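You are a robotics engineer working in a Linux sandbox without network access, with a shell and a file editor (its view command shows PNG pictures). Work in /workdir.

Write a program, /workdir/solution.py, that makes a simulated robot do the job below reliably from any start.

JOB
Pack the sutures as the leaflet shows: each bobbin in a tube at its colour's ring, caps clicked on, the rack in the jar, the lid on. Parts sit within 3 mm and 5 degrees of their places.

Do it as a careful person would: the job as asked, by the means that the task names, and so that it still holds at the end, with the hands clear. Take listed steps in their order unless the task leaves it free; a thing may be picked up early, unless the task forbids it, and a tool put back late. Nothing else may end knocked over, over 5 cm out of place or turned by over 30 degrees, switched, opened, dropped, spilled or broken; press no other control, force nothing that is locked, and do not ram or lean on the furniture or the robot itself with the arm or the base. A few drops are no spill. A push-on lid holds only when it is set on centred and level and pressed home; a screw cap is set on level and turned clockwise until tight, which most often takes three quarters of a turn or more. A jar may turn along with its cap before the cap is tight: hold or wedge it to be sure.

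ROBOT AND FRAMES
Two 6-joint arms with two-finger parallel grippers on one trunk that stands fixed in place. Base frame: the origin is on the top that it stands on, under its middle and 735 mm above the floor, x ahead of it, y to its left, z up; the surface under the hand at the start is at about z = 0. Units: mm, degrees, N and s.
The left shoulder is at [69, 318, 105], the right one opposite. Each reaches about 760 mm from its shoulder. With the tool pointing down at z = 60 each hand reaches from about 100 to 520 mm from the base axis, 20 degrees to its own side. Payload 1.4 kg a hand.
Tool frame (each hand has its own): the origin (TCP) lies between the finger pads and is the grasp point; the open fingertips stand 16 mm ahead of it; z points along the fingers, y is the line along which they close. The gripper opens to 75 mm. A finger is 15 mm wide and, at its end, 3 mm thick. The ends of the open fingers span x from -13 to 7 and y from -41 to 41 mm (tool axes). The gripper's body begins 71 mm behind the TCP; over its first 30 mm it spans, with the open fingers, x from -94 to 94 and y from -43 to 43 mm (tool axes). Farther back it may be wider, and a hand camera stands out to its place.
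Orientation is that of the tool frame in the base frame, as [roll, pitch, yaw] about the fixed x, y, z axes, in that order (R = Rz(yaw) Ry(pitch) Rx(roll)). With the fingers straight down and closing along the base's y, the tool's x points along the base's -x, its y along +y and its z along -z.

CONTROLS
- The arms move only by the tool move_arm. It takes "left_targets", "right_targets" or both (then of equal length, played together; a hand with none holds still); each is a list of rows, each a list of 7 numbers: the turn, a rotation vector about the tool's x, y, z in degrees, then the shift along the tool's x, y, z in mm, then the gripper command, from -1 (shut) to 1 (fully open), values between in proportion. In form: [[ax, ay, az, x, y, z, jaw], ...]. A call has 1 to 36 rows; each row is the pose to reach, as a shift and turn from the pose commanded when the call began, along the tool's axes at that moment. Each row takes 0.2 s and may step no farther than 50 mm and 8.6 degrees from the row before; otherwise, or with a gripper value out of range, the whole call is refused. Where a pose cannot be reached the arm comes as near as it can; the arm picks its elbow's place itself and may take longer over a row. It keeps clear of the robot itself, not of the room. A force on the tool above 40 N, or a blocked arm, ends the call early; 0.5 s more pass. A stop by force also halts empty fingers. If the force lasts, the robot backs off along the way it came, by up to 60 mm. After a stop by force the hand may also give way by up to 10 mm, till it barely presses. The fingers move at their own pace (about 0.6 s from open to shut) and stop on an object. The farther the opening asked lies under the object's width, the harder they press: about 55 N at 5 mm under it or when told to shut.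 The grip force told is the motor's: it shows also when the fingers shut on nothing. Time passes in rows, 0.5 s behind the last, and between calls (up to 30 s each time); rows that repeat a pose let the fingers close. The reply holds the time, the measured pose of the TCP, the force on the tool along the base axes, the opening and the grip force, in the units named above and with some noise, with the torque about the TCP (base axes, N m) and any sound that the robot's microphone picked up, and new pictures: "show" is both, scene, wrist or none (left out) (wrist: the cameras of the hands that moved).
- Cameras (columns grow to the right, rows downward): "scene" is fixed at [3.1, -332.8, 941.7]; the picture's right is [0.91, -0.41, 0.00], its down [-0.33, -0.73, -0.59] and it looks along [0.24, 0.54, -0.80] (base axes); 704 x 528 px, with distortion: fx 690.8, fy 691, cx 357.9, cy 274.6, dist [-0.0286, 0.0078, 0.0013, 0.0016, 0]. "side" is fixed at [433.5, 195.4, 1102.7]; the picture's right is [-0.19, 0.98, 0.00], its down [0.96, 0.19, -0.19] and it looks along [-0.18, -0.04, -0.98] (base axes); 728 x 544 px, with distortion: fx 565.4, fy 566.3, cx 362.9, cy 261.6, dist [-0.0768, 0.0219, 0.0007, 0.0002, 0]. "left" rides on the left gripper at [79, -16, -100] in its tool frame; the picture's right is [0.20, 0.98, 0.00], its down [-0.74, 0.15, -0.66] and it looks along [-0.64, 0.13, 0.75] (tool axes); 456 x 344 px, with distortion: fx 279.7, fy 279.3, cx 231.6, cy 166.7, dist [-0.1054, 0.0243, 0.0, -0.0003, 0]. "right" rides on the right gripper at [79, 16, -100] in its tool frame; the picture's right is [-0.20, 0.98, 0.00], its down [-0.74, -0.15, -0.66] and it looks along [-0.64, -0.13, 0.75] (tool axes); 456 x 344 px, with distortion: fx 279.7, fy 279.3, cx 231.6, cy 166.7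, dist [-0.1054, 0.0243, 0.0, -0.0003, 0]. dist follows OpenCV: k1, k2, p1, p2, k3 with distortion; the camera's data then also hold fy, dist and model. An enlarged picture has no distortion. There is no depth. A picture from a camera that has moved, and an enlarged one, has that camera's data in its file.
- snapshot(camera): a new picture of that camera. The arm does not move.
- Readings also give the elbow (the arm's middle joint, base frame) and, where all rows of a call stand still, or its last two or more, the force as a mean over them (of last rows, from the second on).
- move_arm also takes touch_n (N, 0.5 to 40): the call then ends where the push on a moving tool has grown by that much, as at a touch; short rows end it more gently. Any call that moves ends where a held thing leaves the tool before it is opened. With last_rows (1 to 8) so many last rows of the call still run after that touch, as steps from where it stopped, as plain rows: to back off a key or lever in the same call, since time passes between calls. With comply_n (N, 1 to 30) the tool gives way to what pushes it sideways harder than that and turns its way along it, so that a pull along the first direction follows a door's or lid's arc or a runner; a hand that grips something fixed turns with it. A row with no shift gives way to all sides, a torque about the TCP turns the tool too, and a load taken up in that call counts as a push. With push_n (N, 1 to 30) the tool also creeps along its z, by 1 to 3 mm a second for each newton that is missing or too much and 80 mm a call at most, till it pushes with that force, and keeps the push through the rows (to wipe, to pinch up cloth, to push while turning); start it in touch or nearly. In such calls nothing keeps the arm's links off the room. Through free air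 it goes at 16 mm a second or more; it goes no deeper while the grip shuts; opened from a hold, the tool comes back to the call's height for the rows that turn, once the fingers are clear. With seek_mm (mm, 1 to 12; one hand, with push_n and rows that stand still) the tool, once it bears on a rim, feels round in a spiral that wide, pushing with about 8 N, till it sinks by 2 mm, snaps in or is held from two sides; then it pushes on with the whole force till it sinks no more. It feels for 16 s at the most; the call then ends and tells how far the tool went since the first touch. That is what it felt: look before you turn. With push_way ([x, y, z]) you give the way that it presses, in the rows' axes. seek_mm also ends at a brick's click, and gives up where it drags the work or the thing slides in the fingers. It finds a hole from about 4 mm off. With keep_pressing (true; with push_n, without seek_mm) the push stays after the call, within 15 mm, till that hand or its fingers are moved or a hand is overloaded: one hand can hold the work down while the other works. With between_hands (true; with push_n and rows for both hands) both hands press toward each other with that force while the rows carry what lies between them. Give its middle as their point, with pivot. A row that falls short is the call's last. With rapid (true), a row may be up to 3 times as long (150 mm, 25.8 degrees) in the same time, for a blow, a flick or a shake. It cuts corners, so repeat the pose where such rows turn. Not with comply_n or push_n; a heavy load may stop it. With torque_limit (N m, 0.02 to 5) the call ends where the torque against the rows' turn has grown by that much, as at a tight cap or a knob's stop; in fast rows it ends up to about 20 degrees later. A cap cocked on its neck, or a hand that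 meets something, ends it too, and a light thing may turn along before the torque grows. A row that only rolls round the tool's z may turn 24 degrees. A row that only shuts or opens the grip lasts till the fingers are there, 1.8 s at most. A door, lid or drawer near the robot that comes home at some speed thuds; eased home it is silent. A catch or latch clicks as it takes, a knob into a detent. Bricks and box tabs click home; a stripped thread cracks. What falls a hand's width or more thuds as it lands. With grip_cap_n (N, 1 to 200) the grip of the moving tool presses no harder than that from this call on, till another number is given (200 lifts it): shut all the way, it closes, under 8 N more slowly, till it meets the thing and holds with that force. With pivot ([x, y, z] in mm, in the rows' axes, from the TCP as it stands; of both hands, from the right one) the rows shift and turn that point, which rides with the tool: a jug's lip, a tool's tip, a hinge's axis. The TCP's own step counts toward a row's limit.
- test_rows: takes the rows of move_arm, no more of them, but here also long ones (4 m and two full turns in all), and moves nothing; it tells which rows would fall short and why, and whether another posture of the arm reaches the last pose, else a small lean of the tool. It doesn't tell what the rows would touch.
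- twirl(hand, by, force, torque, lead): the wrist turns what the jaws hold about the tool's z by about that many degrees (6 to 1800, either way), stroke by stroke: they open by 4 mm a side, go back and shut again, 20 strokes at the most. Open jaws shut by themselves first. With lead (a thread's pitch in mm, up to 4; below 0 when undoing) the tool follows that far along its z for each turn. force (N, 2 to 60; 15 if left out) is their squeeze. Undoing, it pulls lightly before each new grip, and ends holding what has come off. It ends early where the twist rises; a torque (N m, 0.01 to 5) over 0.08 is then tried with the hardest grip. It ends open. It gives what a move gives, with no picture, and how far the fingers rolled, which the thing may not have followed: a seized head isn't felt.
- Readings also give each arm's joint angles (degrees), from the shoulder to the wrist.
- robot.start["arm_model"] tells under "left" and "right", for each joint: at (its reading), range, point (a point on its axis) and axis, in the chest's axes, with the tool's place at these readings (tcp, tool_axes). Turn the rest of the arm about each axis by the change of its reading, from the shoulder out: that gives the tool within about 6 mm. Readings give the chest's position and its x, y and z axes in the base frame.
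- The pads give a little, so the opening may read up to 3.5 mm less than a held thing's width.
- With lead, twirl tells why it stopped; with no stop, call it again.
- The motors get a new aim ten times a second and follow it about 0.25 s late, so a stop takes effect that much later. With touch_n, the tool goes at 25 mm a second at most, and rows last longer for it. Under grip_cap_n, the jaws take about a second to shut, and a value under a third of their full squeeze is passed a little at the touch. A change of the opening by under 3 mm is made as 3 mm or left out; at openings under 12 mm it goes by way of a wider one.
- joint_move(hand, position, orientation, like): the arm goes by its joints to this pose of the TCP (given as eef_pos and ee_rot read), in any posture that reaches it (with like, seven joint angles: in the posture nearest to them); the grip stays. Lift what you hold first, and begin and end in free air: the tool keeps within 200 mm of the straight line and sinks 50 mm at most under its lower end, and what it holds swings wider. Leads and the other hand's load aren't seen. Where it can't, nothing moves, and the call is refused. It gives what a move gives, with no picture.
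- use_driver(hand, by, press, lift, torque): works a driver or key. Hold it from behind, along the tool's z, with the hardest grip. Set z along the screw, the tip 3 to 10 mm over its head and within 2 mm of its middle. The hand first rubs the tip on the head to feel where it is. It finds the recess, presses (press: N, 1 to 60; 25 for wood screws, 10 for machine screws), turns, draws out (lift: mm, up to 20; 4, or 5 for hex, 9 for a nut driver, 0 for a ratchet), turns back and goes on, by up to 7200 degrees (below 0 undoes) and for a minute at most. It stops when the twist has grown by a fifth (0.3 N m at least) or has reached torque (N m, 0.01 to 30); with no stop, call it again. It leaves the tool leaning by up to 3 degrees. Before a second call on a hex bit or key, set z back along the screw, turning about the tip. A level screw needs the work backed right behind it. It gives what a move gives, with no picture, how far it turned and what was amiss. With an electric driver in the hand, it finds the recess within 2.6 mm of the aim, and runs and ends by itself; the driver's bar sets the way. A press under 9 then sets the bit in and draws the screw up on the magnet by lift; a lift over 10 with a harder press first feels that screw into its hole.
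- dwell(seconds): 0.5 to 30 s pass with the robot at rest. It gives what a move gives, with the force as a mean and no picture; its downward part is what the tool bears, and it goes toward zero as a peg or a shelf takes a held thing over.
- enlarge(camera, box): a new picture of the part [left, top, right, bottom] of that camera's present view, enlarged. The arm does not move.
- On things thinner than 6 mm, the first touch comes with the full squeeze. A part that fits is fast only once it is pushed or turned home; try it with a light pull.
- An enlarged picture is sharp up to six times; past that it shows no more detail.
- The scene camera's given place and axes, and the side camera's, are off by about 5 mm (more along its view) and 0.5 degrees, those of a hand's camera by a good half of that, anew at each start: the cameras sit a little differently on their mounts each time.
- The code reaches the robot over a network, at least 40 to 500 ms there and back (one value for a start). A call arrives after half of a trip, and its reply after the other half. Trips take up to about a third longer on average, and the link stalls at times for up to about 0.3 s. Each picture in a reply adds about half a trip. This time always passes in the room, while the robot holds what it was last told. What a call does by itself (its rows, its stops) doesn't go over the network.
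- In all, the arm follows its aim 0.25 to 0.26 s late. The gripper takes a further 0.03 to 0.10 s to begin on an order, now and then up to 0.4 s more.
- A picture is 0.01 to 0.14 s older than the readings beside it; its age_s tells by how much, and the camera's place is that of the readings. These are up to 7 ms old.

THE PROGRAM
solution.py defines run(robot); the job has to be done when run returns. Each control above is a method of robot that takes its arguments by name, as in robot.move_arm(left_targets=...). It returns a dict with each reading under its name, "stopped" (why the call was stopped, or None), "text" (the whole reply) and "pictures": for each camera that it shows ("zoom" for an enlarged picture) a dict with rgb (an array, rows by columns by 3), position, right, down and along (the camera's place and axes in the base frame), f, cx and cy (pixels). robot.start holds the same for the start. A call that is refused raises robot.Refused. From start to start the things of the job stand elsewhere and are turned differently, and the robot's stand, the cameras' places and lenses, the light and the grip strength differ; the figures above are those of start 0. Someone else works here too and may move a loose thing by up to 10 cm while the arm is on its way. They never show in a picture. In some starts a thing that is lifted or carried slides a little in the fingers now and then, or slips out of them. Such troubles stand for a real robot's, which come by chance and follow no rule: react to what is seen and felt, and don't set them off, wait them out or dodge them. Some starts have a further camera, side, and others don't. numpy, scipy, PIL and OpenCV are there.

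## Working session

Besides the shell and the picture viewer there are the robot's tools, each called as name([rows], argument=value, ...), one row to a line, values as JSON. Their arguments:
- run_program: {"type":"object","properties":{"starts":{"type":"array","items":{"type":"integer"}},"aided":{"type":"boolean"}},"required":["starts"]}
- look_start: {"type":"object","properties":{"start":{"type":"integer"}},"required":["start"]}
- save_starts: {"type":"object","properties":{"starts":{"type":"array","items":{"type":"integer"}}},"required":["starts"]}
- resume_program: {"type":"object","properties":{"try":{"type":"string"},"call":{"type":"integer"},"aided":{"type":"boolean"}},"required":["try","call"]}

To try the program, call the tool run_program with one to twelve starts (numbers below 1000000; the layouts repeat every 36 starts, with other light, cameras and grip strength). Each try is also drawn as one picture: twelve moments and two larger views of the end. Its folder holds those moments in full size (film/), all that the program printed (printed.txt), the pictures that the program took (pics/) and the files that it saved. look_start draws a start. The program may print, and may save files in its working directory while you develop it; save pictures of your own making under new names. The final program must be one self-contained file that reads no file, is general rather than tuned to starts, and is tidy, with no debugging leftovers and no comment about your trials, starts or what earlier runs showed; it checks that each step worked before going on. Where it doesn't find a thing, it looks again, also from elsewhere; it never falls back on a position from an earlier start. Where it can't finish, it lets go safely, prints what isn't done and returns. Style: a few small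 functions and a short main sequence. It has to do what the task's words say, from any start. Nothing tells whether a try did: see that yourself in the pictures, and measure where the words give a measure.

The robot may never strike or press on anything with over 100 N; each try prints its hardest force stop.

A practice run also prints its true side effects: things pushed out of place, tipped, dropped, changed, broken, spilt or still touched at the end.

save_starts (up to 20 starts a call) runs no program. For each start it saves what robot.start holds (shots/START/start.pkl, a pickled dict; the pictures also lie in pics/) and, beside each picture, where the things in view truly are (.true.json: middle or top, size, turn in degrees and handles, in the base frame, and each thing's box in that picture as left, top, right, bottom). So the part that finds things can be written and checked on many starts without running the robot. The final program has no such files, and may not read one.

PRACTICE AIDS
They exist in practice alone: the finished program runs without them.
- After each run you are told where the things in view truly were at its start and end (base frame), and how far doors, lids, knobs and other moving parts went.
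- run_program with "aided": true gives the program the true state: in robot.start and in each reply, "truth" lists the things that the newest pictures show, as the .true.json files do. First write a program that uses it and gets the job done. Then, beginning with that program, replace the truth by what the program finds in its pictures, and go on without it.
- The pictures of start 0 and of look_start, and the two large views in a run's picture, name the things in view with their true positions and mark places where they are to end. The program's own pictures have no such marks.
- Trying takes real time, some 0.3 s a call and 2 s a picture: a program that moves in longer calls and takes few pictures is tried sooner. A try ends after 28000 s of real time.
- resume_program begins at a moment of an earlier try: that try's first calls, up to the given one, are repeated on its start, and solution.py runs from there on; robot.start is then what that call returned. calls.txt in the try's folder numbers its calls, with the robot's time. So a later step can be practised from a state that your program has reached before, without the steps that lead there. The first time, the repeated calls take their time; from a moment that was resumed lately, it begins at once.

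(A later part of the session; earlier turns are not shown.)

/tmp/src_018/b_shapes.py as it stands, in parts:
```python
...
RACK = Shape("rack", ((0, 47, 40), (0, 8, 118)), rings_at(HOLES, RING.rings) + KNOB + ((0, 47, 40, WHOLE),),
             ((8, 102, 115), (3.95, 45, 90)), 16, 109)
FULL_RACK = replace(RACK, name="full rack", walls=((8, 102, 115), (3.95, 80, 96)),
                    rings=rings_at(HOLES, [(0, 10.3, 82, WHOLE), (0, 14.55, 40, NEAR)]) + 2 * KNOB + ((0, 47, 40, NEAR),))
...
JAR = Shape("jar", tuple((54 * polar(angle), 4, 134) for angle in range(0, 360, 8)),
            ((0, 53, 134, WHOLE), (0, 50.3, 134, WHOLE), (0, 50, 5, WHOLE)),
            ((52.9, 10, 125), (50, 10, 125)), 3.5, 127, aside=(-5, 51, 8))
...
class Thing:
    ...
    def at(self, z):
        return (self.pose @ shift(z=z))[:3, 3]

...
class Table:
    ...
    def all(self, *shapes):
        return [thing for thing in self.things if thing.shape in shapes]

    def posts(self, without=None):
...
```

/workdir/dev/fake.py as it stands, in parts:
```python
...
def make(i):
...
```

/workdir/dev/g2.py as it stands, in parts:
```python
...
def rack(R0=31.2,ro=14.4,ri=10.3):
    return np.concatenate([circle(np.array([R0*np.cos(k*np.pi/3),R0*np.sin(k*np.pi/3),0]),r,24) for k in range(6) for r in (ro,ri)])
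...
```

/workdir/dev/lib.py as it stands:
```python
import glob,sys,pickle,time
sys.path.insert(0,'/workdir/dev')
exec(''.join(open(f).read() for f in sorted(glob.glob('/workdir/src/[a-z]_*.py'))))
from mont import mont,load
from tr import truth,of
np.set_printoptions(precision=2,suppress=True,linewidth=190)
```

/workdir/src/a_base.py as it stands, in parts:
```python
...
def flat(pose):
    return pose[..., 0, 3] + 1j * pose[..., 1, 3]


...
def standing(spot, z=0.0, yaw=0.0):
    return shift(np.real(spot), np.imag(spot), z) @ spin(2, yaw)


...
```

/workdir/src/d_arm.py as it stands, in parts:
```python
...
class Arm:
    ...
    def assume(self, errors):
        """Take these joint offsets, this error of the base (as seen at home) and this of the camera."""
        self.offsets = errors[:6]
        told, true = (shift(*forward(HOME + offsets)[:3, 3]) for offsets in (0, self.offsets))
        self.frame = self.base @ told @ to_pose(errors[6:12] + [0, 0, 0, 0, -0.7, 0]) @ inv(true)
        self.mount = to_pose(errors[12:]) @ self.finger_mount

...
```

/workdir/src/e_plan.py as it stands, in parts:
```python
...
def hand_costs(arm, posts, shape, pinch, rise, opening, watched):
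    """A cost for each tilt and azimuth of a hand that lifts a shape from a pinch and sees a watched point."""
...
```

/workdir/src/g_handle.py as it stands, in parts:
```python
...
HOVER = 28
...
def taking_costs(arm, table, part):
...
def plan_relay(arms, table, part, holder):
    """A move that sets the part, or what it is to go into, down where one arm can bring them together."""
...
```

```bash
cd /workdir; for s in 50 54 32; do echo == $s; grep -n "MOVE \|RECOVER\|TROUBLE\|errors 8\|COSTS\|SEATED\|SITS" runs/019_start$s/log.txt | cut -c1-170 | tail -14; done; for s in 50 54; do tail -12 runs/019_start$s/log.txt | cut -c1-200; done; grep "errors 8" runs/019_start5[04]/log.txt runs/019_start32/log.txt | cut -c1-200
```

```text
== 50
542:[399  767.6] MOVE right bobbin to tube cost 0.3 tilt 25 az 70 30 drop 36
574:[421  799.6] COSTS [1.27 1.36 1.42 1.56 1.64 1.76]
575:[421  799.6] MOVE right cap to tube cost 1.76 tilt 10 az 360 30 drop 0
607:[445  833.3] COSTS [1.26 1.53 1.62 1.65 2.4 ]
608:[445  833.3] MOVE right cap to tube cost 2.4 tilt 30 az 360 110 drop 0
639:[469  868.6] COSTS [1.39 1.61 1.63 1.77]
640:[469  868.6] MOVE right cap to tube cost 1.77 tilt 5 az 360 10 drop 0
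673:[494  905.3] COSTS [1.53 1.66 1.97]
674:[494  905.3] MOVE right cap to tube cost 1.97 tilt 5 az 10 70 drop 0
714:[524  941.7] COSTS [1.52 2.71]
715:[524  941.7] MOVE right cap to tube cost 2.71 tilt 10 az 350 60 drop 0
750:[551  980.1] COSTS [2.86]
751:[551  980.1] MOVE right cap to tube cost 2.86 tilt 30 az 360 0 drop 0
789:[581 1023.3] COSTS [14]
== 54
645:[466  871.9] COSTS [1.24 1.39 1.4  1.63 2.14]
646:[466  871.9] MOVE left cap to tube cost 2.14 tilt 0 az 300 -130 drop 0
649:[468  877.1] RECOVER the cap is not where it was
652:[470  880.4] COSTS [1.32 1.39 1.4  1.63 1.66]
653:[470  880.4] MOVE left cap to tube cost 1.66 tilt 30 az 350 20 drop 0
681:[492  909.2] COSTS [1.31 1.39 1.41 1.8 ]
682:[492  909.2] MOVE left cap to tube cost 1.8 tilt 0 az 310 10 drop 0
713:[516  941.9] COSTS [1.27 1.41 2.12]
714:[516  941.9] MOVE left cap to tube cost 2.12 tilt 0 az 290 -50 drop 0
746:[540  975.8] COSTS [1.42 2.13]
747:[540  975.8] MOVE left cap to tube cost 2.13 tilt 5 az 300 -30 drop 0
777:[563 1005.5] COSTS [3.21]
778:[563 1005.5] MOVE left cap to tube cost 3.21 tilt 5 az 290 -90 drop 0
814:[592 1055.8] COSTS [14]
== 32
798:[581 1138.7] MOVE left cap to tube cost 3.2 tilt 10 az 300 -110 drop 0
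836:[612 1197.9] COSTS [14]
837:[612 1197.9] MOVE right jar to spot cost 0.63 tilt 30 az 20 20 drop 0
875:[637 1236.0] COSTS [0.37]
876:[637 1236.0] MOVE right full rack to jar cost 0.37 tilt 30 az 60 20 drop 0
923:[669 1297.6] SEATED full rack [2.76 0.75 0.  ]
924:[669 1297.6] SITS full rack [1.77 0.06 4.78] [0.25 0.25]
925:[669 1297.6] RECOVER the full rack does not sit right
930:[673 1304.8] MOVE right full rack to jar cost 1.55 tilt 5 az 130 130 drop 0
968:[699 1343.4] SEATED full rack [-1.19  0.44  0.  ]
969:[699 1343.4] SITS full rack [-1.66  0.14  4.75] [0.12 0.15]
970:[699 1343.4] COSTS [0.03]
971:[699 1343.4] MOVE right lid to jar cost 0.03 tilt 25 az 40 20 drop 0
1016:[732 1394.1] SITS lid [  0.72   0.64 125.78] [-0.07  0.18]
[575 1012.3]    r  1rows last[ 0.    0.    0.   -0.28] pos[ 341.3 -107.3   83.8] F[-0.7 -0.5 -1. ] open 27.4 gf 0.0  
[576 1014.3]    r  7rows last[-13.93   0.18 -23.74  -0.28] pos[ 341.8 -107.1  110.6] F[ 0.1 -0.3 -0.6] open 27.4 gf 0.2  
[577 1014.3]  fit rack pic577 share 0.50 at[ 374.5 -120.2    0.5] lean[-0.3  0. ] moved[-0.2 -0.1  0.6  0.3 -0.   0.1] TRUTH-fit[-1.1 -0.8 -0.5] tilt 0
[577 1014.3]  fit cap pic577 share 0.75 at[ 346.3 -104.    66.1] lean[-0.1 -0. ] moved[ 0.2 -0.2 -0.1  0.  -0.  -0. ] 
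[578 1019.4]    r 16rows last[-42.35 -25.86 -47.83  -0.28] pos[ 353.8 -134.8  173.6] F[-2.4 -1.2 -1.1] open 27.4 gf 0.0  
[579 1019.4]  fit full rack pic579 share 0.70 at[ 373.6 -121.3   -0.8] lean[ 0. -0.] moved[ 0.1  0.2 -1.  -0.   0.  -0.2] TRUTH-fit[-0.6  0.4  0.8] tilt 0
[580 1023.3]    r 14rows last[ -32.34 -179.02 -116.83   -0.28] pos[ 447.4 -287.6  291.4] F[2.2 0.3 1.8] open 27.4 gf 0.0  
[581 1023.3]  fit jar pic581 share 0.79 at[ 719.8 -307.2    1.5] lean[-0.4  0.3] moved[-1.9 -0.2  1.5 -0.3 -0.4 -0. ] TRUTH-fit[-1.4 -0.1 -1.5] tilt 0
[581 1023.3] COSTS [14]
[582 1027.8]    r 15rows last[244.35 -17.33 -32.64  -0.28] pos[ 227.6 -295.5  182.3] F[-1.   0.8  0.4] open 27.4 gf 0.1  
[583 1032.5]    r 20rows last[  85.27 -146.99  -22.77   -0.28] pos[ 143.  -445.2  182. ] F[0.5 0.3 0.6] open 27.4 gf 0.1  
[583 1032.5] done; real 1513 cpu 224
[586 1035.6]  fit rack pic586 share 0.53 at[291.4 235.5  -0.3] lean[-0.   0.2] moved[ 0.4 -0.7 -0.3 -0.2 -0.  -0.1] TRUTH-fit[-0.4  1.3  0.3] tilt 0
[586 1035.6]  fit cap pic586 share 0.82 at[275.8 209.2  65.6] lean[-0.1 -0.1] moved[ 0.2 -0.1 -0.1 -0.1 -0.1  0. ] 
[587 1041.6]    l 24rows last[ 25.48 -13.29 -61.74  -0.28] pos[268.4 247.9 176.1] F[1.2 0.6 0.9] open 27.2 gf 0.1  
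[588 1041.6]  fit full rack pic588 share 0.64 at[291.9 237.1  -0.5] lean[-0.2  0. ] moved[ 0.5  0.5 -0.3 -0.  -0.2  0.1] TRUTH-fit[-0.8 -0.1  0.5] tilt 0
[589 1044.0]    l  8rows last[46.88 -5.69 -9.89 -0.28] pos[222.6 258.9 181.9] F[ 1.3 -0.6  1.6] open 27.2 gf 0.0  
[590 1049.2]    l 23rows last[118.23 160.33 -31.86  -0.28] pos[143.  443.4 181.8] F[ 0.4 -0.2 -0.5] open 27.2 gf 0.1  
[591 1055.8]    r 27rows last[ 80.37 388.37 -65.13   1.  ] pos[ 433.9 -169.1  224. ] F[-2.8 -1.  -1.4] open 74.9 gf 0.0  
[592 1055.8]  fit jar pic592 share 0.71 at[ 533.7 -114.    -0.2] lean[-0.2  0.1] moved[ 0.9  0.1 -0.2 -0.1 -0.2 -0. ] TRUTH-fit[-3.5 -0.1  0.2] tilt 0
[592 1055.8] COSTS [14]
[593 1060.5]    r 15rows last[223.38  39.02 -50.75   1.  ] pos[ 220.  -249.8  181.7] F[0.9 0.2 0.7] open 74.9 gf 0.1  
[594 1065.7]    r 23rows last[ 126.99 -162.76  -33.94    1.  ] pos[ 143.6 -445.   182.4] F[ 0.6  0.5 -0.2] open 74.9 gf 0.1  
[594 1065.7] done; real 1582 cpu 236
runs/019_start50/log.txt:[ 29   98.2]  errors 8 rack [375.22 -87.45] worst 1.5 offsets [ 0.03  0.36 -0.16 -0.65 -0.21 -2.58]
runs/019_start54/log.txt:[ 28   93.4]  errors 8 rack [291.61 236.25] worst 1.8 offsets [-0.05  0.47 -0.63 -3.82  0.52  0.43]
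runs/019_start54/log.txt:[116  389.6]  errors 8 rack [296.8  241.22] worst 2.3 offsets [ 0.02  0.69  0.2  -1.97  1.81  0.44]
runs/019_start32/log.txt:[ 30  104.5]  errors 8 rack [263.01 125.9 ] worst 2.1 offsets [-0.07  0.47 -0.64 -1.5   1.44 -1.91]
runs/019_start32/log.txt:[115  417.7]  errors 8 rack [266.9  126.66] worst 2.5 offsets [ 0.04  0.56  0.22 -2.32  1.38  2.73]
```

```bash
cd /workdir; cat src/e_plan.py; cat dev/p1.py | head -40
```

```text
# ---------------------------------------------------------------- choosing how to hold the hand

PINCH = shift(-1, 0, 11)        # between the pads, near their tips
AZIMUTHS, TILTS = np.arange(-180, 180, 10), np.arange(-15, 71, 5)
HANDS = leaning(AZIMUTHS, TILTS[:, None]) @ inv(PINCH)


def strain(margin, scale):
    return np.where(margin > 0, np.exp(-np.maximum(margin, 0) / scale), np.inf)


def hand_room(poses, opening, posts):
    spheres = hand_spheres(opening)
    return clearance(transform(poses, spheres[:, :3]), spheres[:, 3], posts)


def hand_costs(arm, posts, shape, pinch, rise, opening, watched):
    """A cost for each tilt and azimuth of a hand that lifts a shape from a pinch and sees a watched point."""
    poses = shift(*pinch) @ HANDS @ shift(*shape.aside)
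    stroke = np.stack([poses, shift(z=rise) @ poses])
    askew = np.angle(polar(AZIMUTHS) / (complex(*pinch[:2]) - flat(arm.base)), deg=True)
    cost = (strain(arm.leeway(stroke).min(0) - 1.5, 4) + strain(arm.elbow_room(stroke).min(0), 10)
            + ((TILTS[:, None] - 20) / 50) ** 2 + (askew / 150) ** 2)
    able = cost < np.inf
    posts = posts[abs(posts[:, 0] - complex(*pinch[:2])) - posts[:, 1].real < 220]
    cost[able] += 3 * strain(hand_room(poses[able], opening, posts) - 1.5, 2)
    # Higher up, the arm may have to draw the hand in, over what stands near it.
    way = arm.reached(shift(z=np.arange(4, 100, 6))[:, None] @ stroke[1][able]) - poses[able]
    for below, radius in ((shape.grip, shape.span), (6, opening / 2 + 4)):
        points = pinch + way[..., None, :3, 3] - [0, 0, below]
        cost[able] += strain(clearance(points, 0, posts + [0, radius, 0]).min(0) - 1, 2)
    cameras = stroke[1][able] @ arm.mount
    sight = watched + (cameras[:, None, :3, 3] - watched) * np.linspace(0.05, 0.7, 30)[:, None]
    screens = posts[posts[:, 2].real > watched[2] + 10] + [0, 9, 0]
    _, up, ahead = transform(inv(cameras), watched[None])[:, 0].T
    cost[able] += strain(clearance(sight, 0, screens) + 3, 3) + strain(up / ahead + 0.54, 0.03)
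    return cost


from lib import *
import types
def world(i):
    S=load(i);rob=types.SimpleNamespace(start=S);T=truth(i);tab=Table()
    c=lambda n:np.array([complex(*t['centre'][:2]) for t in of(T,n)])
    r=of(T,'tube rack')[0];rack=tab.add(RACK,tab,standing(c('tube rack')[0],0,r['yaw']+30))
    for n,B,sh in(('suture tube',TUBE_BLOCK,TUBE),('suture bobbin',BOBBIN_BLOCK,BOBBIN)):
        p=c(n);k=np.unravel_index(abs(p-p[:,None]).argmax(),(len(p),)*2);b=tab.add(B,tab,standing(p.mean(),0,np.angle(p[k[0]]-p[k[1]],deg=True)))
        for s in ROW: tab.add(sh,b,standing(s,5))
    tr=tab.add(TRAY,tab,standing(c('tube cap')[0]))
    tab.add(CAP,tr,standing(0,4))
    tab.add(JAR,tab,standing(c('soaking jar')[0]));tab.add(LID,tab,standing(c('steel lid')[0]))
    arms=[Arm(rob,h) for h in('left','right')];arm=min(arms,key=lambda a:abs(flat(a.base)-flat(rack.pose)))
    return tab,rack,arm,arms
if __name__=='__main__':

  for i in map(int,sys.argv[1:]):
    t0=time.time();tab,rack,arm,_=world(i)
    def pc(th): return hand_costs(arm,tab.posts(th),th.pose[:3,3]+[0,0,th.shape.grip],30,th.shape.width+12,th.pose[:3,3]+[0,0,th.shape.top])
    print('== layout',i,'rack',round(abs(flat(rack.pose)-flat(arm.base))))
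    for sh,zs,mouth,seat in((TUBE,[6],40,4),(BOBBIN,[38,46,54],76,6),(CAP,[66],76,66)):
        src=[pc(t).min(1) for t in tab.all(sh)];new=[tab.add(sh,rack,standing(h,seat)) for h in HOLES]
        o=[];rel=[]
        for h,me in zip(HOLES,new):
            sp=flat(rack.pose@standing(h));rel.append(np.angle((sp-flat(rack.pose))/(flat(arm.base)-flat(rack.pose)),deg=True))
            P=tab.posts(me)
            if sh is CAP: P=P[abs(P[:,0]-sp)>1]
            o.append(np.min([hand_costs(arm,P,space(sp,z+sh.grip),mouth+6-z,sh.width+6,space(sp,mouth)).min(1)+(z-zs[0])/40 for z in zs],0))
        tot=np.array(src)[:,None]+np.array(o)[None];k=np.argsort(rel)
        print(f'{sh.name:7}','holes',np.array(rel)[k].round(),'worst src',tot.min(2).max(0)[k],'best src',tot.min(2).min(0)[k],'tilt',TILTS[tot.min(0).argmin(1)][k])
    print(round(time.time()-t0,1))
```

```bash
cd /workdir/dev; grep "sightings.*\] [12] " ../runs/019_start50/log.txt | cut -c1-110; cat > x6.py <<'E'
from fake import *
job=make(14);tab=job.table;arm=job.both[1]
e=np.zeros(18);e[:6]=[0.03,0.36,-0.16,-0.65,-0.21,-2.58];arm.assume(e)
(rack,),(jar,)=tab.all(RACK),tab.all(JAR)
for s in (place_tubes,): s(job)
rack.pose=standing(373.6-121.3j,0,-91);rack.shape=FULL_RACK
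for x in (716,718,719.8,722):
    jar.pose=standing(x-307.2j,1.5)
    c=taking_costs(arm,tab,jar);print(x,c.min(1))
    sh=replace(JAR,posts=((0,0,0),));c=hand_costs(arm,tab.posts(jar)[:2],sh,jar.at(JAR.grip),HOVER,JAR.width+12,jar.at(JAR.top));print('   free',c.min(1))
    try: m=plan_relay([arm],tab,rack,jar);print(m.cost,flat(m.holder.pose))
    except Trouble as t: print(t)
E
python x6.py
```

```text
[  9   18.3]  sightings rack pics [9] 1 0.70@368-88j 0.35@534-350j 0.35@868-96j 0.33@482-308j
[ 77  191.9]  sightings block of bobbins pics [75, 77] 2 0.93@170-113j 0.62@148-36j 0.62@193-190j 0.43@220-10j
[ 81  223.8]  sightings tray of caps pics [79, 81] 2 0.81@499-314j 0.46@438-278j 0.37@439-350j 0.35@532-240j
[ 83  255.3]  sightings lid pics [83] 1 0.89@552-167j 0.21@558-85j 0.21@620-236j 0.13@488-146j
[ 87  285.1]  sightings block of tubes pics [85, 87] 2 0.65@371+86j 0.45@431+33j 0.44@312+139j 0.33@448+120j
[ 89  319.7]  sightings jar pics [89] 1 0.79@721-309j 0.22@779-393j 0.20@645-396j 0.19@792-323j
716 [ inf  inf  inf  inf  inf  inf  inf  inf  inf  inf  inf  inf  inf  inf  inf 0.65 0.81 1.  ]
   free [ inf  inf  inf  inf  inf  inf  inf  inf  inf  inf  inf  inf  inf  inf  inf 0.65 0.81 1.  ]
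2.290575506012254 (296-27.19999999999999j)
718 [ inf  inf  inf  inf  inf  inf  inf  inf  inf  inf  inf  inf  inf  inf  inf 0.65 0.81 1.  ]
   free [ inf  inf  inf  inf  inf  inf  inf  inf  inf  inf  inf  inf  inf  inf  inf 0.65 0.81 1.  ]
2.2937074847996195 (298-27.19999999999999j)
719.8 [ inf  inf  inf  inf  inf  inf  inf  inf  inf  inf  inf  inf  inf  inf  inf 0.66 0.81 1.  ]
   free [ inf  inf  inf  inf  inf  inf  inf  inf  inf  inf  inf  inf  inf  inf  inf 0.66 0.81 1.  ]
2.3010881745574396 (299.79999999999995+7.800000000000011j)
722 [ inf  inf  inf  inf  inf  inf  inf  inf  inf  inf  inf  inf  inf  inf  inf 0.66 0.81 1.  ]
   free [ inf  inf  inf  inf  inf  inf  inf  inf  inf  inf  inf  inf  inf  inf  inf 0.66 0.81 1.  ]
2.3093632765526277 (302+7.800000000000011j)
```

```bash
cd /workdir && wc -l src/*.py && cat src/g_handle.py
```

```text
  154 src/a_base.py
  189 src/b_shapes.py
  139 src/c_vision.py
  164 src/d_arm.py
   39 src/e_plan.py
  215 src/f_find.py
  355 src/g_handle.py
  198 src/h_job.py
 1453 total
# ---------------------------------------------------------------- planning a move

HOVER = 28
DOABLE = 7      # the highest cost of a move that is tried
HANDY = 380     # the distance from its base at which an arm works best


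@dataclass(frozen=True)
class Seat:
    """How a part goes into or onto its holder: heights of its foot over the holder's."""
    mouth: float            # where it can first touch
    rest: float             # where it ends
    drops: tuple = (0,)     # how far over that it may be let go


SEATS = {RING: Seat(40, 4), SPOT: Seat(23, 0), (BOBBIN, TUBE): Seat(72, 4, (28, 36, 44)), (CAP, TUBE): Seat(72, 62),
         (FULL_RACK, JAR): Seat(134, 5), (LID, JAR): Seat(134, 126)}
TRIM = Seat(5, 5)       # for a rack that is in the jar already


@dataclass
class Move:
    """A way to bring a part to a holder."""
    cost: float
    arm: Arm
    part: Thing
    holder: Thing
    seat: Seat
    hand: np.ndarray        # the tool's pose from the pinch, as it takes the part
    azimuth: float          # of the hand as it puts the part
    drop: float


def trims(part):
    return part.shape is FULL_RACK and any(holder.shape is JAR for holder in part.holders)


def taking_costs(arm, table, part):
    if arm.load is part:
        off = abs(TILTS - arm.tilt)
        return np.where(off == off.min(), 0, np.inf)[:, None] + 0 * AZIMUTHS
    shape = part.shape
    lifted = replace(shape, posts=((0, 0, 0),)) if trims(part) else shape
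    return hand_costs(arm, table.posts(part), lifted, part.at(shape.grip), HOVER, shape.width + 12, part.at(shape.top))


def putting_costs(arm, table, part, holder, seat):
    shape, watched = part.shape, holder.at(seat.mouth + 4 + max(0, part.shape.grip - 61))
    return np.array([hand_costs(arm, table.posts(part), shape, holder.at(seat.rest + drop + shape.grip),
                                seat.mouth + 8 - seat.rest - drop, shape.width + 5, watched) + (drop - seat.drops[0]) / 40
                     for drop in seat.drops])


def plan_moves(arm, table, pairs, turn_costs=0):
    """For each pair of a part and a holder, the best way to bring them together."""
    takes, puts, moves = {}, {}, []
    for part, holder in pairs:
        seat = SEATS.get(holder.shape) or SEATS[part.shape, holder.shape]
        if part not in takes:
            takes[part] = taking_costs(arm, table, part)
        if holder not in puts:
            puts[holder] = putting_costs(arm, table, part, holder, seat)
        costs = takes[part][..., None] + puts[holder][..., None, :] + turn_costs
        drop, tilt, first, last = np.unravel_index(costs.argmin(), costs.shape)
        hand = HANDS[tilt, first] @ shift(*part.shape.aside)
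        moves.append(Move(min(costs.min(), 2 * DOABLE), arm, part, holder, seat, hand, AZIMUTHS[last], seat.drops[drop]))
    return moves


def share_out(moves):
    """The cheapest choice of moves that gives each part a holder of its own."""
    parts, holders = (list(dict.fromkeys(map(attrgetter(role), moves))) for role in ("part", "holder"))
    places = {(parts.index(move.part), holders.index(move.holder)): move for move in moves}
    costs = np.full((len(parts), len(holders)), np.inf)
    for place, move in places.items():
        costs[place] = move.cost ** 2
    return [places[place] for place in zip(*linear_sum_assignment(costs))]


def free_spots(table, arms, thing, base):
    """Spots between the things and the arms with room for this thing; those handiest from a base first."""
    corners = space(np.array([flat(other.pose) for other in table.things] + [flat(arm.base) for arm in arms]), 0)
    spots = square(flat(thing.pose), 450, 35).ravel()
    gaps = clearance(space(spots, 0)[:, None], thing.shape.span, table.posts(thing)[1:])
    good = (gaps > 15) & (Delaunay(corners[:, :2]).find_simplex(space(spots, 0)[:, :2]) >= 0)
    unhandy = abs(abs(spots - base) - HANDY) + 0.3 * thing.distance(spots) - np.minimum(gaps, 60)
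    return spots[good][np.argsort(unhandy[good])]


def plan_relay(arms, table, part, holder):
    """A move that sets the part, or what it is to go into, down where one arm can bring them together."""
    arm = nearest(arms, flat((holder if holder.shape is JAR else part).pose))
    base = flat(arm.base)
    thing = max((thing for thing in (holder.root, part) if thing.root is thing), key=lambda thing: abs(thing.distance(base) - HANDY))
    start = thing.pose
    turn = np.angle((base - flat(start)) / (flat(holder.pose) - flat(start)), deg=True) if thing in holder.holders else 0
    pairs = [(thing, Thing(SPOT, table, standing(spot))) for spot in free_spots(table, arms, thing, base)[:25]]
    moves = plan_moves(nearest(arms, flat(start)), table, pairs, 0.5 * abs(polar(AZIMUTHS - AZIMUTHS[:, None]) - polar(turn)))
    for rank, move in enumerate(moves):
        thing.pose = move.holder.pose @ spin(2, heading(start) + move.azimuth + 180 - heading(move.hand))
        move.cost += plan_moves(arm, table, [(part, holder)])[0].cost + rank / 20
    thing.pose = start
    moves = [move for move in moves if move.cost < DOABLE]
    if not moves:
        raise Trouble("the %s is out of reach" % thing.shape.name)
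    return min(moves, key=attrgetter("cost"))


def plan_trim(arm, table, rack, jar):
    """A move that shifts the rack in the jar, with a hand so steep that its camera looks down on the rim."""
    costs = taking_costs(arm, table, rack) + abs(TILTS[:, None] + 5) / 8
    tilt, azimuth = np.unravel_index(costs.argmin(), costs.shape)
    return Move(costs.min(), arm, rack, jar, TRIM, HANDS[tilt, azimuth], AZIMUTHS[azimuth], 0)


def plan_next(arms, active, table, pairs):
    """The hardest of the moves that can be made now, or else one that prepares for them."""
    if active.load:
        moves = plan_moves(active, table, [pair for pair in pairs if pair[0] is active.load])
        moves = [move for move in moves if move.cost < DOABLE] or plan_moves(active, table, [(active.load, active.load.home)])
        return min(moves, key=attrgetter("cost"))
    part, holder = pairs[0]
    if trims(part):
        return plan_trim(nearest(arms, flat(holder.pose)), table, part, holder)
    moves = min((share_out(plan_moves(arm, table, pairs)) for arm in arms),
                key=lambda moves: sum(move.cost for move in moves) + 0.5 * (moves[0].arm is not active))
    log('COSTS', np.sort([move.cost for move in moves]))
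    doable = [move for move in moves if move.cost < DOABLE]
    return max(doable, key=attrgetter("cost")) if doable else plan_relay(arms, table, moves[0].part, moves[0].holder)


# ---------------------------------------------------------------- taking and putting

GRIP_FORCE = 45
IN_HAND = (1, 0.5, 1, 0.4, 0.6, 0.4)
NUDGES = 1.5 * np.array([0, 0, 1, -1, 1j, -1j, 2, -2])


def feel_load(arm):
    """Make sure that the part is still held. If not, it is to be looked for where it was taken."""
    part = arm.load
    if arm.opening < part.shape.width - 4:
        arm.load = None
        part.go_home()
        raise Missing(part)


def watch_load(arm):
    """Correct the pose of the held part from a picture; it may have slid or swung between the pads."""
    feel_load(arm)
    part = arm.load
    picture, pinch = close_up(arm, part), inv(part.local) @ PINCH
    pose, share = picture.fit(part.shape, part.pose, IN_HAND, pinch)
    if share < 0.58:
        angles = np.arange(-15, 15.1, 0.75)
        across, down = np.array(list(product(np.arange(-3, 3.1, 0.75), np.arange(-12, 4.1, 0.5)))).T
        slides = np.outer(across, np.cross(pinch[:3, 1], [0, 0, 1])) + space(0, down)
        swings = part.pose @ pinch @ spin(1, angles) @ inv(pinch)
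        doubt = np.add.outer(0.01 * abs(angles), 0.02 * abs(across))
        matches = np.array([picture.match(part.shape, swung, slides) for swung in swings]) - doubt
        swing, slide = np.unravel_index(matches.argmax(), matches.shape)
        other, its_share = picture.fit(part.shape, swings[swing] @ shift(*slides[slide]), IN_HAND, pinch)
        pose = other if its_share - doubt[swing, slide] > share + 0.05 else pose
    part.pose = pose


def take(arm, part, hand, lift):
    shape = part.shape
    slack = 5 if shape is JAR else 0    # any bit of its wall will do

    def grasp(rise):
        return shift(*part.at(shape.grip + rise)) @ hand

    arm.jaw = shape.width + 14
    arm.travel(grasp(HOVER))
    watch(arm, part)
    arm.glide(grasp(shape.top - shape.grip + 8))
    watch(arm, part)
    for tolerance in (1.5, 1.5, 2, 3.5):
        arm.settle(grasp(0))
        watch(arm, part)
        if norm((arm.pose - grasp(0))[:3, 3]) < tolerance + slack:
            break
    else:
        raise Trouble("the fingers do not get to the %s" % shape.name)
    arm.set_jaw(0, grip_cap_n=GRIP_FORCE)
    if abs(arm.opening + 1 - shape.width) > 3:
        arm.set_jaw(shape.width + 14)
        raise Trouble("the fingers have missed the %s" % shape.name)
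    with suppress(Missing):
        watch(arm, part, shape.span / 4)
    part.leave_for(arm)
    part.local[1, 3] -= (part.local @ shift(z=shape.grip))[1, 3] + shape.aside[1]
    arm.load = part
    arm.glide(shift(z=lift) @ arm.pose, 8)
    watch_load(arm)


def preview(move):
    """Measure the jar from the pose that is to serve it, where the arm's remaining errors are the same."""
    turn = spin(2, move.azimuth + 180 - heading(move.hand))
    move.arm.jaw = OPEN
    move.arm.travel(shift(*move.holder.at(JAR.top + 40)) @ turn @ move.hand)
    see(close_up(move.arm, move.holder), move.holder, 25)


class Putting:
    """The steps by which a held part goes into or onto its holder."""

    def __init__(self, move, table):
        self.arm, self.part, self.holder, self.seat = move.arm, move.part, move.holder, move.seat
        self.azimuth, self.drop, self.table = move.azimuth, move.drop, table

    def target(self, z, nudge=0):
        return shift(*self.holder.at(self.seat.mouth) + space(nudge * polar(self.azimuth), z - self.seat.mouth))

    def goal(self, z, nudge=0):
        """The tool's pose that holds the part upright with its foot at this height in the holder."""
        hand = inv(self.part.local)
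        return self.target(z, nudge) @ spin(2, self.azimuth + 180 - heading(hand)) @ hand

    @property
    def height(self):
        return (self.part.pose - self.target(0))[2, 3]

    def approach(self, first):
        """Come over the holder. The load will hide the jar, so a look from aside tells whether that has moved."""
        arm, holder = self.arm, self.holder
        if holder.shape is JAR:
            previewed = holder.pose
            with suppress(NoView):
                see(view(arm, self.table, holder.at(110), 85, 420), holder, 25)
            if first and holder.distance(flat(previewed)) < 6:
                holder.pose = previewed
        arm.travel(self.goal(self.seat.mouth + HOVER))
        watch_load(arm)
        if holder.root.shape is RACK:
            watch(arm, holder if holder.shape is TUBE else holder.root)

    def aim(self, z, nudge=0):
        arm, root = self.arm, self.holder.root
        for _ in range(3):
            arm.settle(self.goal(z, nudge))
            if arm.force[2] > 2.5 * FREE_FORCE:
                raise Trouble("something is in the way of the %s" % self.part.shape.name)
            watch_load(arm)
            if root.shape is RACK:
                watch(arm, root)
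            log('OFF', round(self.part.distance(flat(self.target(0, nudge))), 2), 'height', round(self.height - z, 2))
            if self.part.distance(flat(self.target(0, nudge))) < 1:
                break

    def sink(self, z, nudge=0):
        """Lower the part till it touches. Tells whether it came to that height."""
        with suppress(Trouble):
            self.arm.glide(self.goal(z, nudge), 4, touch_n=10)
        log('SINK', z, round(self.height, 2), self.arm.force)
        return self.height < z + 7

    def enter(self, nudge):
        """Try to bring the part through the holder's mouth and down. Tells whether it went."""
        seat = self.seat
        self.aim(seat.mouth + 2.8 + self.part.shape.span / 10, nudge)
        self.arm.glide(self.goal(seat.mouth - 5, nudge), 2)
        log('ENTER', round(self.height - seat.mouth, 2), self.arm.force)
        if self.arm.force[2] > FREE_FORCE or self.height > seat.mouth - 2:
            return False
        if (self.part.shape, self.holder.shape) == (CAP, TUBE):
            return self.click()
        return self.sink(seat.rest + self.drop - 0.5, nudge)

    def click(self):
        """Press the cap ever harder. Tells whether it was heard to snap on."""
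        for depth in range(4, 26, 3):
            self.arm.glide(self.goal(self.seat.rest - depth), 2)
            log('PRESS', depth, round(self.height, 2), self.arm.force, self.arm.heard)
            on_rim = self.height > self.seat.rest + 1.5 and self.arm.force[2] > 2 * FREE_FORCE
            if "snap" in self.arm.heard or on_rim or self.arm.force[2] > 28:
                break
        self.arm.glide(self.goal(self.seat.rest))
        return "snap" in self.arm.heard

    def off_centre(self):
        """How far the rack's knob lies beside the jar's axis; its known height tells how far away it is."""
        knob = self.part.at(RACK.top)
        off, sight = knob - self.holder.at(self.seat.rest + RACK.top), knob - (self.arm.pose @ self.arm.mount)[:3, 3]
        return complex(*(off - sight * off[2] / sight[2])[:2])

    def hop(self):
        """Lift the rack a little and set it down again till it lands in the middle of the jar."""
        arm, rest, spot = self.arm, self.seat.rest, flat(self.part.pose)
        for _ in range(8):
            watch(arm, self.holder)
            log('HOP', np.round(self.off_centre(), 1), round(self.height, 1))
            if abs(self.off_centre()) < 1:
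                break
            spot -= 0.8 * self.off_centre()
            nudge = (spot - flat(self.target(0))) / polar(self.azimuth)
            arm.glide(shift(z=12) @ arm.pose, 6)
            arm.glide(self.goal(rest + 10, nudge))
            self.sink(rest - 0.5, nudge)
            watch_load(arm)

    def let_go(self):
        arm, part, holder = self.arm, self.part, self.holder
        arm.set_jaw(part.shape.width + 4.5)
        arm.load = None
        part.level, part.puts = holder.level + self.seat.rest, part.puts + 1
        pose = standing(flat(holder.pose), holder.pose[2, 3] + self.seat.rest, heading(part.pose))
        part.on = holder.on if holder.shape is SPOT else holder
        part.pose = pose
        arm.glide(shift(z=HOVER) @ arm.pose, 8)

    def confirm(self):
        """See that the part is there, if need be from elsewhere."""
        for _ in range(3):
            with suppress(Missing):
                return watch(self.arm, self.part)
            visit(self.arm, self.table, self.part)
        self.part.go_home()
        raise Missing(self.part)

    def measure(self):
        """See that the rack or the lid sits level and in the middle of the jar."""
        part, jar = self.part, self.holder
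        if part.shape is FULL_RACK:
            see(visit(self.arm, self.table, jar), part)
            centred = abs(self.off_centre()) < min(1.5 + 0.2 * part.puts, 2.6)
            log('SEATED full rack', space(self.off_centre(), 0))
        else:
            centred = part.distance(flat(jar.pose)) < 6
        log('SITS', part.shape.name, part.local[:3, 3], np.degrees(part.pose[:2, 2]))
        if not centred or self.height > self.seat.rest + 3.5 or part.pose[2, 2] < 0.999:
            raise Trouble("the %s does not sit right" % part.shape.name)

    def insert(self):
        for attempt, nudge in enumerate(NUDGES):
            if attempt == 0 or self.holder.shape is JAR:
                self.approach(attempt == 0)
            if self.enter(nudge):
                return
        raise Stuck("the %s does not go in" % self.part.shape.name)

    def run(self):
        self.arm.heard = ""
        if self.seat is TRIM:
            self.hop()
        else:
            self.insert()
        self.let_go()
        self.confirm()
        if self.holder.shape is JAR:
            self.measure()
```

```bash
cd /workdir && cat src/h_job.py
```

```text
# ---------------------------------------------------------------- the job

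class Job:
    """The two arms, of which one works at a time, and what they know of the table."""

    def __init__(self, robot):
        self.robot, self.table = robot, Table()
        self.both = [Arm(robot, hand) for hand in ("left", "right")]
        self.arms = []          # those that are calibrated
        self.arm = None         # the one that is out over the table

    def use(self, arm):
        if self.arm not in (None, arm):
            self.arm.park()
        self.arm = arm
        return arm

    def visit(self, thing):
        """Look at a thing with the arm that holds something, or else with the nearest."""
        arm = self.arm if self.arm.load else nearest(self.arms, flat(thing.pose))
        return visit(self.use(arm), self.table, thing)

    def carry_out(self, move):
        log('MOVE', move.arm.hand, move.part.shape.name, 'to', move.holder.shape.name, 'cost', round(move.cost, 2), 'tilt', round(np.degrees(np.arccos(-move.hand[2, 2]))), 'az', round(heading(move.hand) + 180), move.azimuth, 'drop', move.drop)
        arm = self.use(move.arm)
        if not arm.load:
            if move.holder.shape is JAR and move.seat is not TRIM:
                preview(move)
            take(arm, move.part, move.hand, 0 if move.seat is TRIM else HOVER + 5)
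        Putting(move, self.table).run()

    def put_back(self):
        arm = self.arm
        self.carry_out(*plan_moves(arm, self.table, [(arm.load, arm.load.home)]))

    def recover(self, trouble):
        """Look anew at what is missing or, after any other trouble, at all that is near the hand."""
        log('RECOVER', trouble)
        if self.arm.load:
            self.arm.set_jaw(0)
            with suppress(Missing):
                feel_load(self.arm)
        if isinstance(trouble, Missing):
            suspects = [trouble.thing.root]
        else:
            suspects = [thing for thing in self.table.things if thing.root is thing and thing.on is not self.arm
                        and thing.shape in LEAST_SHARES and thing.distance(flat(self.arm.pose)) < thing.shape.span + 70]
        for thing in suspects:
            spot = flat(thing.pose)
            try:
                self.visit(thing)
            except Trouble:
                if not self.arm.load:
                    raise
                self.put_back()
                self.visit(thing)
            if isinstance(trouble, Missing) and thing.distance(spot) < 6:
                trouble.thing.credit += 0.05
        if isinstance(trouble, Stuck) and self.arm.load:
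            with suppress(Trouble):
                self.put_back()

    def join(self, pairs):
        """Bring parts to holders, as these pairs allow, till each holder has one."""
        troubles = 0
        while pairs:
            move = plan_next(self.arms, self.arm, self.table, pairs)
            try:
                self.carry_out(move)
                if move.holder.shape is SPOT:
                    troubles += 1
                else:
                    pairs = [(part, holder) for part, holder in pairs if part is not move.part and holder is not move.holder]
            except Trouble as trouble:
                troubles += 1
                if troubles > 7:
                    raise
                self.recover(trouble)
            if troubles > 8:
                raise Trouble("the %s is out of reach" % move.part.shape.name)

    def withdraw(self):
        """Put back what is held, or else set it down where the hand is, and park."""
        arm = self.arm or self.both[0]
        with suppress(Trouble):
            if arm.load:
                self.put_back()
        with suppress(Trouble):
            if arm.load:
                arm.glide(shift(z=-arm.load.pose[2, 3]) @ arm.pose, 4, touch_n=5)
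        with suppress(Trouble):
            if arm.load:
                arm.set_jaw(arm.load.shape.width + 10)
                arm.load = None
            arm.park()


CONTENTS = {BOBBIN_BLOCK: BOBBIN, TRAY: CAP, LID: None, TUBE_BLOCK: TUBE, JAR: None}


def enlist(job, arm, rack):
    """Bring out an arm, and calibrate it unless that is done."""
    job.use(arm)
    if arm not in job.arms:
        job.arms.append(meet_rack(job.robot, [arm], job.table, rack, [flat(rack.pose)]))


def look_around(arm, table, middle):
    """Add to the table what is still unknown and this arm can find. Returns the shapes that it cannot."""
    pictures = sweep(arm, table, middle, 430)
    for shape, part in CONTENTS.items():
        if not table.all(shape):
            with suppress(Trouble):
                thing = table.add(shape, table, find(arm, table, shape, pictures, square(middle, 540, 1.5)))
                for spot in SIGNS[shape].slots if part else ():
                    table.add(part, thing, standing(spot, SIGNS[shape].z))
    return [shape for shape in CONTENTS if not table.all(shape)]


def survey(job):
    table = job.table
    for arm in job.both:
        fit_fingers(arm)
        arm.park()
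    rack = table.add(RACK, table, np.eye(4))
    job.arms = [meet_rack(job.robot, job.both, table, rack)]
    for arm in job.arms + job.both[::-job.arms[0].side]:
        enlist(job, arm, rack)
        unseen = look_around(arm, table, flat(rack.pose))
        if not unseen:
            break
    else:
        raise Trouble("the %s is not to be seen" % unseen[0].name)
    enlist(job, nearest(job.both, flat(table.all(JAR)[0].pose)), rack)
    for spot in HOLES:
        table.add(RING, rack, standing(spot))


def read_colours(job, things, points):
    """The colours of some things as they differ from one another; their brightness counts little."""
    colours = np.array([visit(job.arm, job.table, thing).colour(transform(thing.pose, points)) for thing in things])
    log('COLOURS', colours.round().tolist())
    colours -= 0.85 * colours.mean(1, keepdims=True)
    colours -= colours.mean(0)
    return colours / colours.std()


def match_colours(job):
    around = polar(np.arange(0, 360, 10))
    bobbins, rings = job.table.all(BOBBIN), job.table.all(RING)
    job.use(nearest(job.arms, flat(rings[0].root.pose)))
    costs = norm(read_colours(job, bobbins, space(2.5 * around, np.resize([60, 56, 52], 36)))[:, None]
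                 - read_colours(job, rings, space(12.5 * around, 40)), axis=2)
    log('COLOUR COSTS', np.sort(costs, 1)[:, :2].round(2).tolist())
    for colour, (bobbin, ring) in enumerate(zip(*linear_sum_assignment(costs ** 2))):
        bobbins[bobbin].colour = rings[ring].colour = colour


def place_tubes(job):
    job.join(list(product(job.table.all(TUBE), job.table.all(RING))))


def place_bobbins(job):
    pairs = product(job.table.all(BOBBIN), job.table.all(TUBE))
    job.join([(bobbin, tube) for bobbin, tube in pairs if bobbin.colour == tube.on.colour])


def place_caps(job):
    job.join(list(product(job.table.all(CAP), job.table.all(TUBE))))


def place_rack(job):
    (rack,), (jar,) = job.table.all(RACK), job.table.all(JAR)
    rack.shape = FULL_RACK
    job.visit(rack)
    job.visit(jar)
    job.join([(rack, jar)])


def place_lid(job):
    (lid,), (jar,) = job.table.all(LID), job.table.all(JAR)
    job.join([(lid, jar)])


STEPS = (("finding the things", survey), ("matching the colours", match_colours),
         ("the tubes in the rack", place_tubes), ("the bobbins in the tubes", place_bobbins),
         ("the caps on the tubes", place_caps), ("the rack in the jar", place_rack), ("the lid on the jar", place_lid))


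def run(robot):
    job = Job(robot)
    for number, (_, step) in enumerate(STEPS):
        try:
            step(job)
        except (Trouble, robot.Refused) as trouble:
            print("Stopped: %s. Not done: %s." % (trouble, ", ".join(name for name, _ in STEPS[number:])))
            break
    job.withdraw()
```

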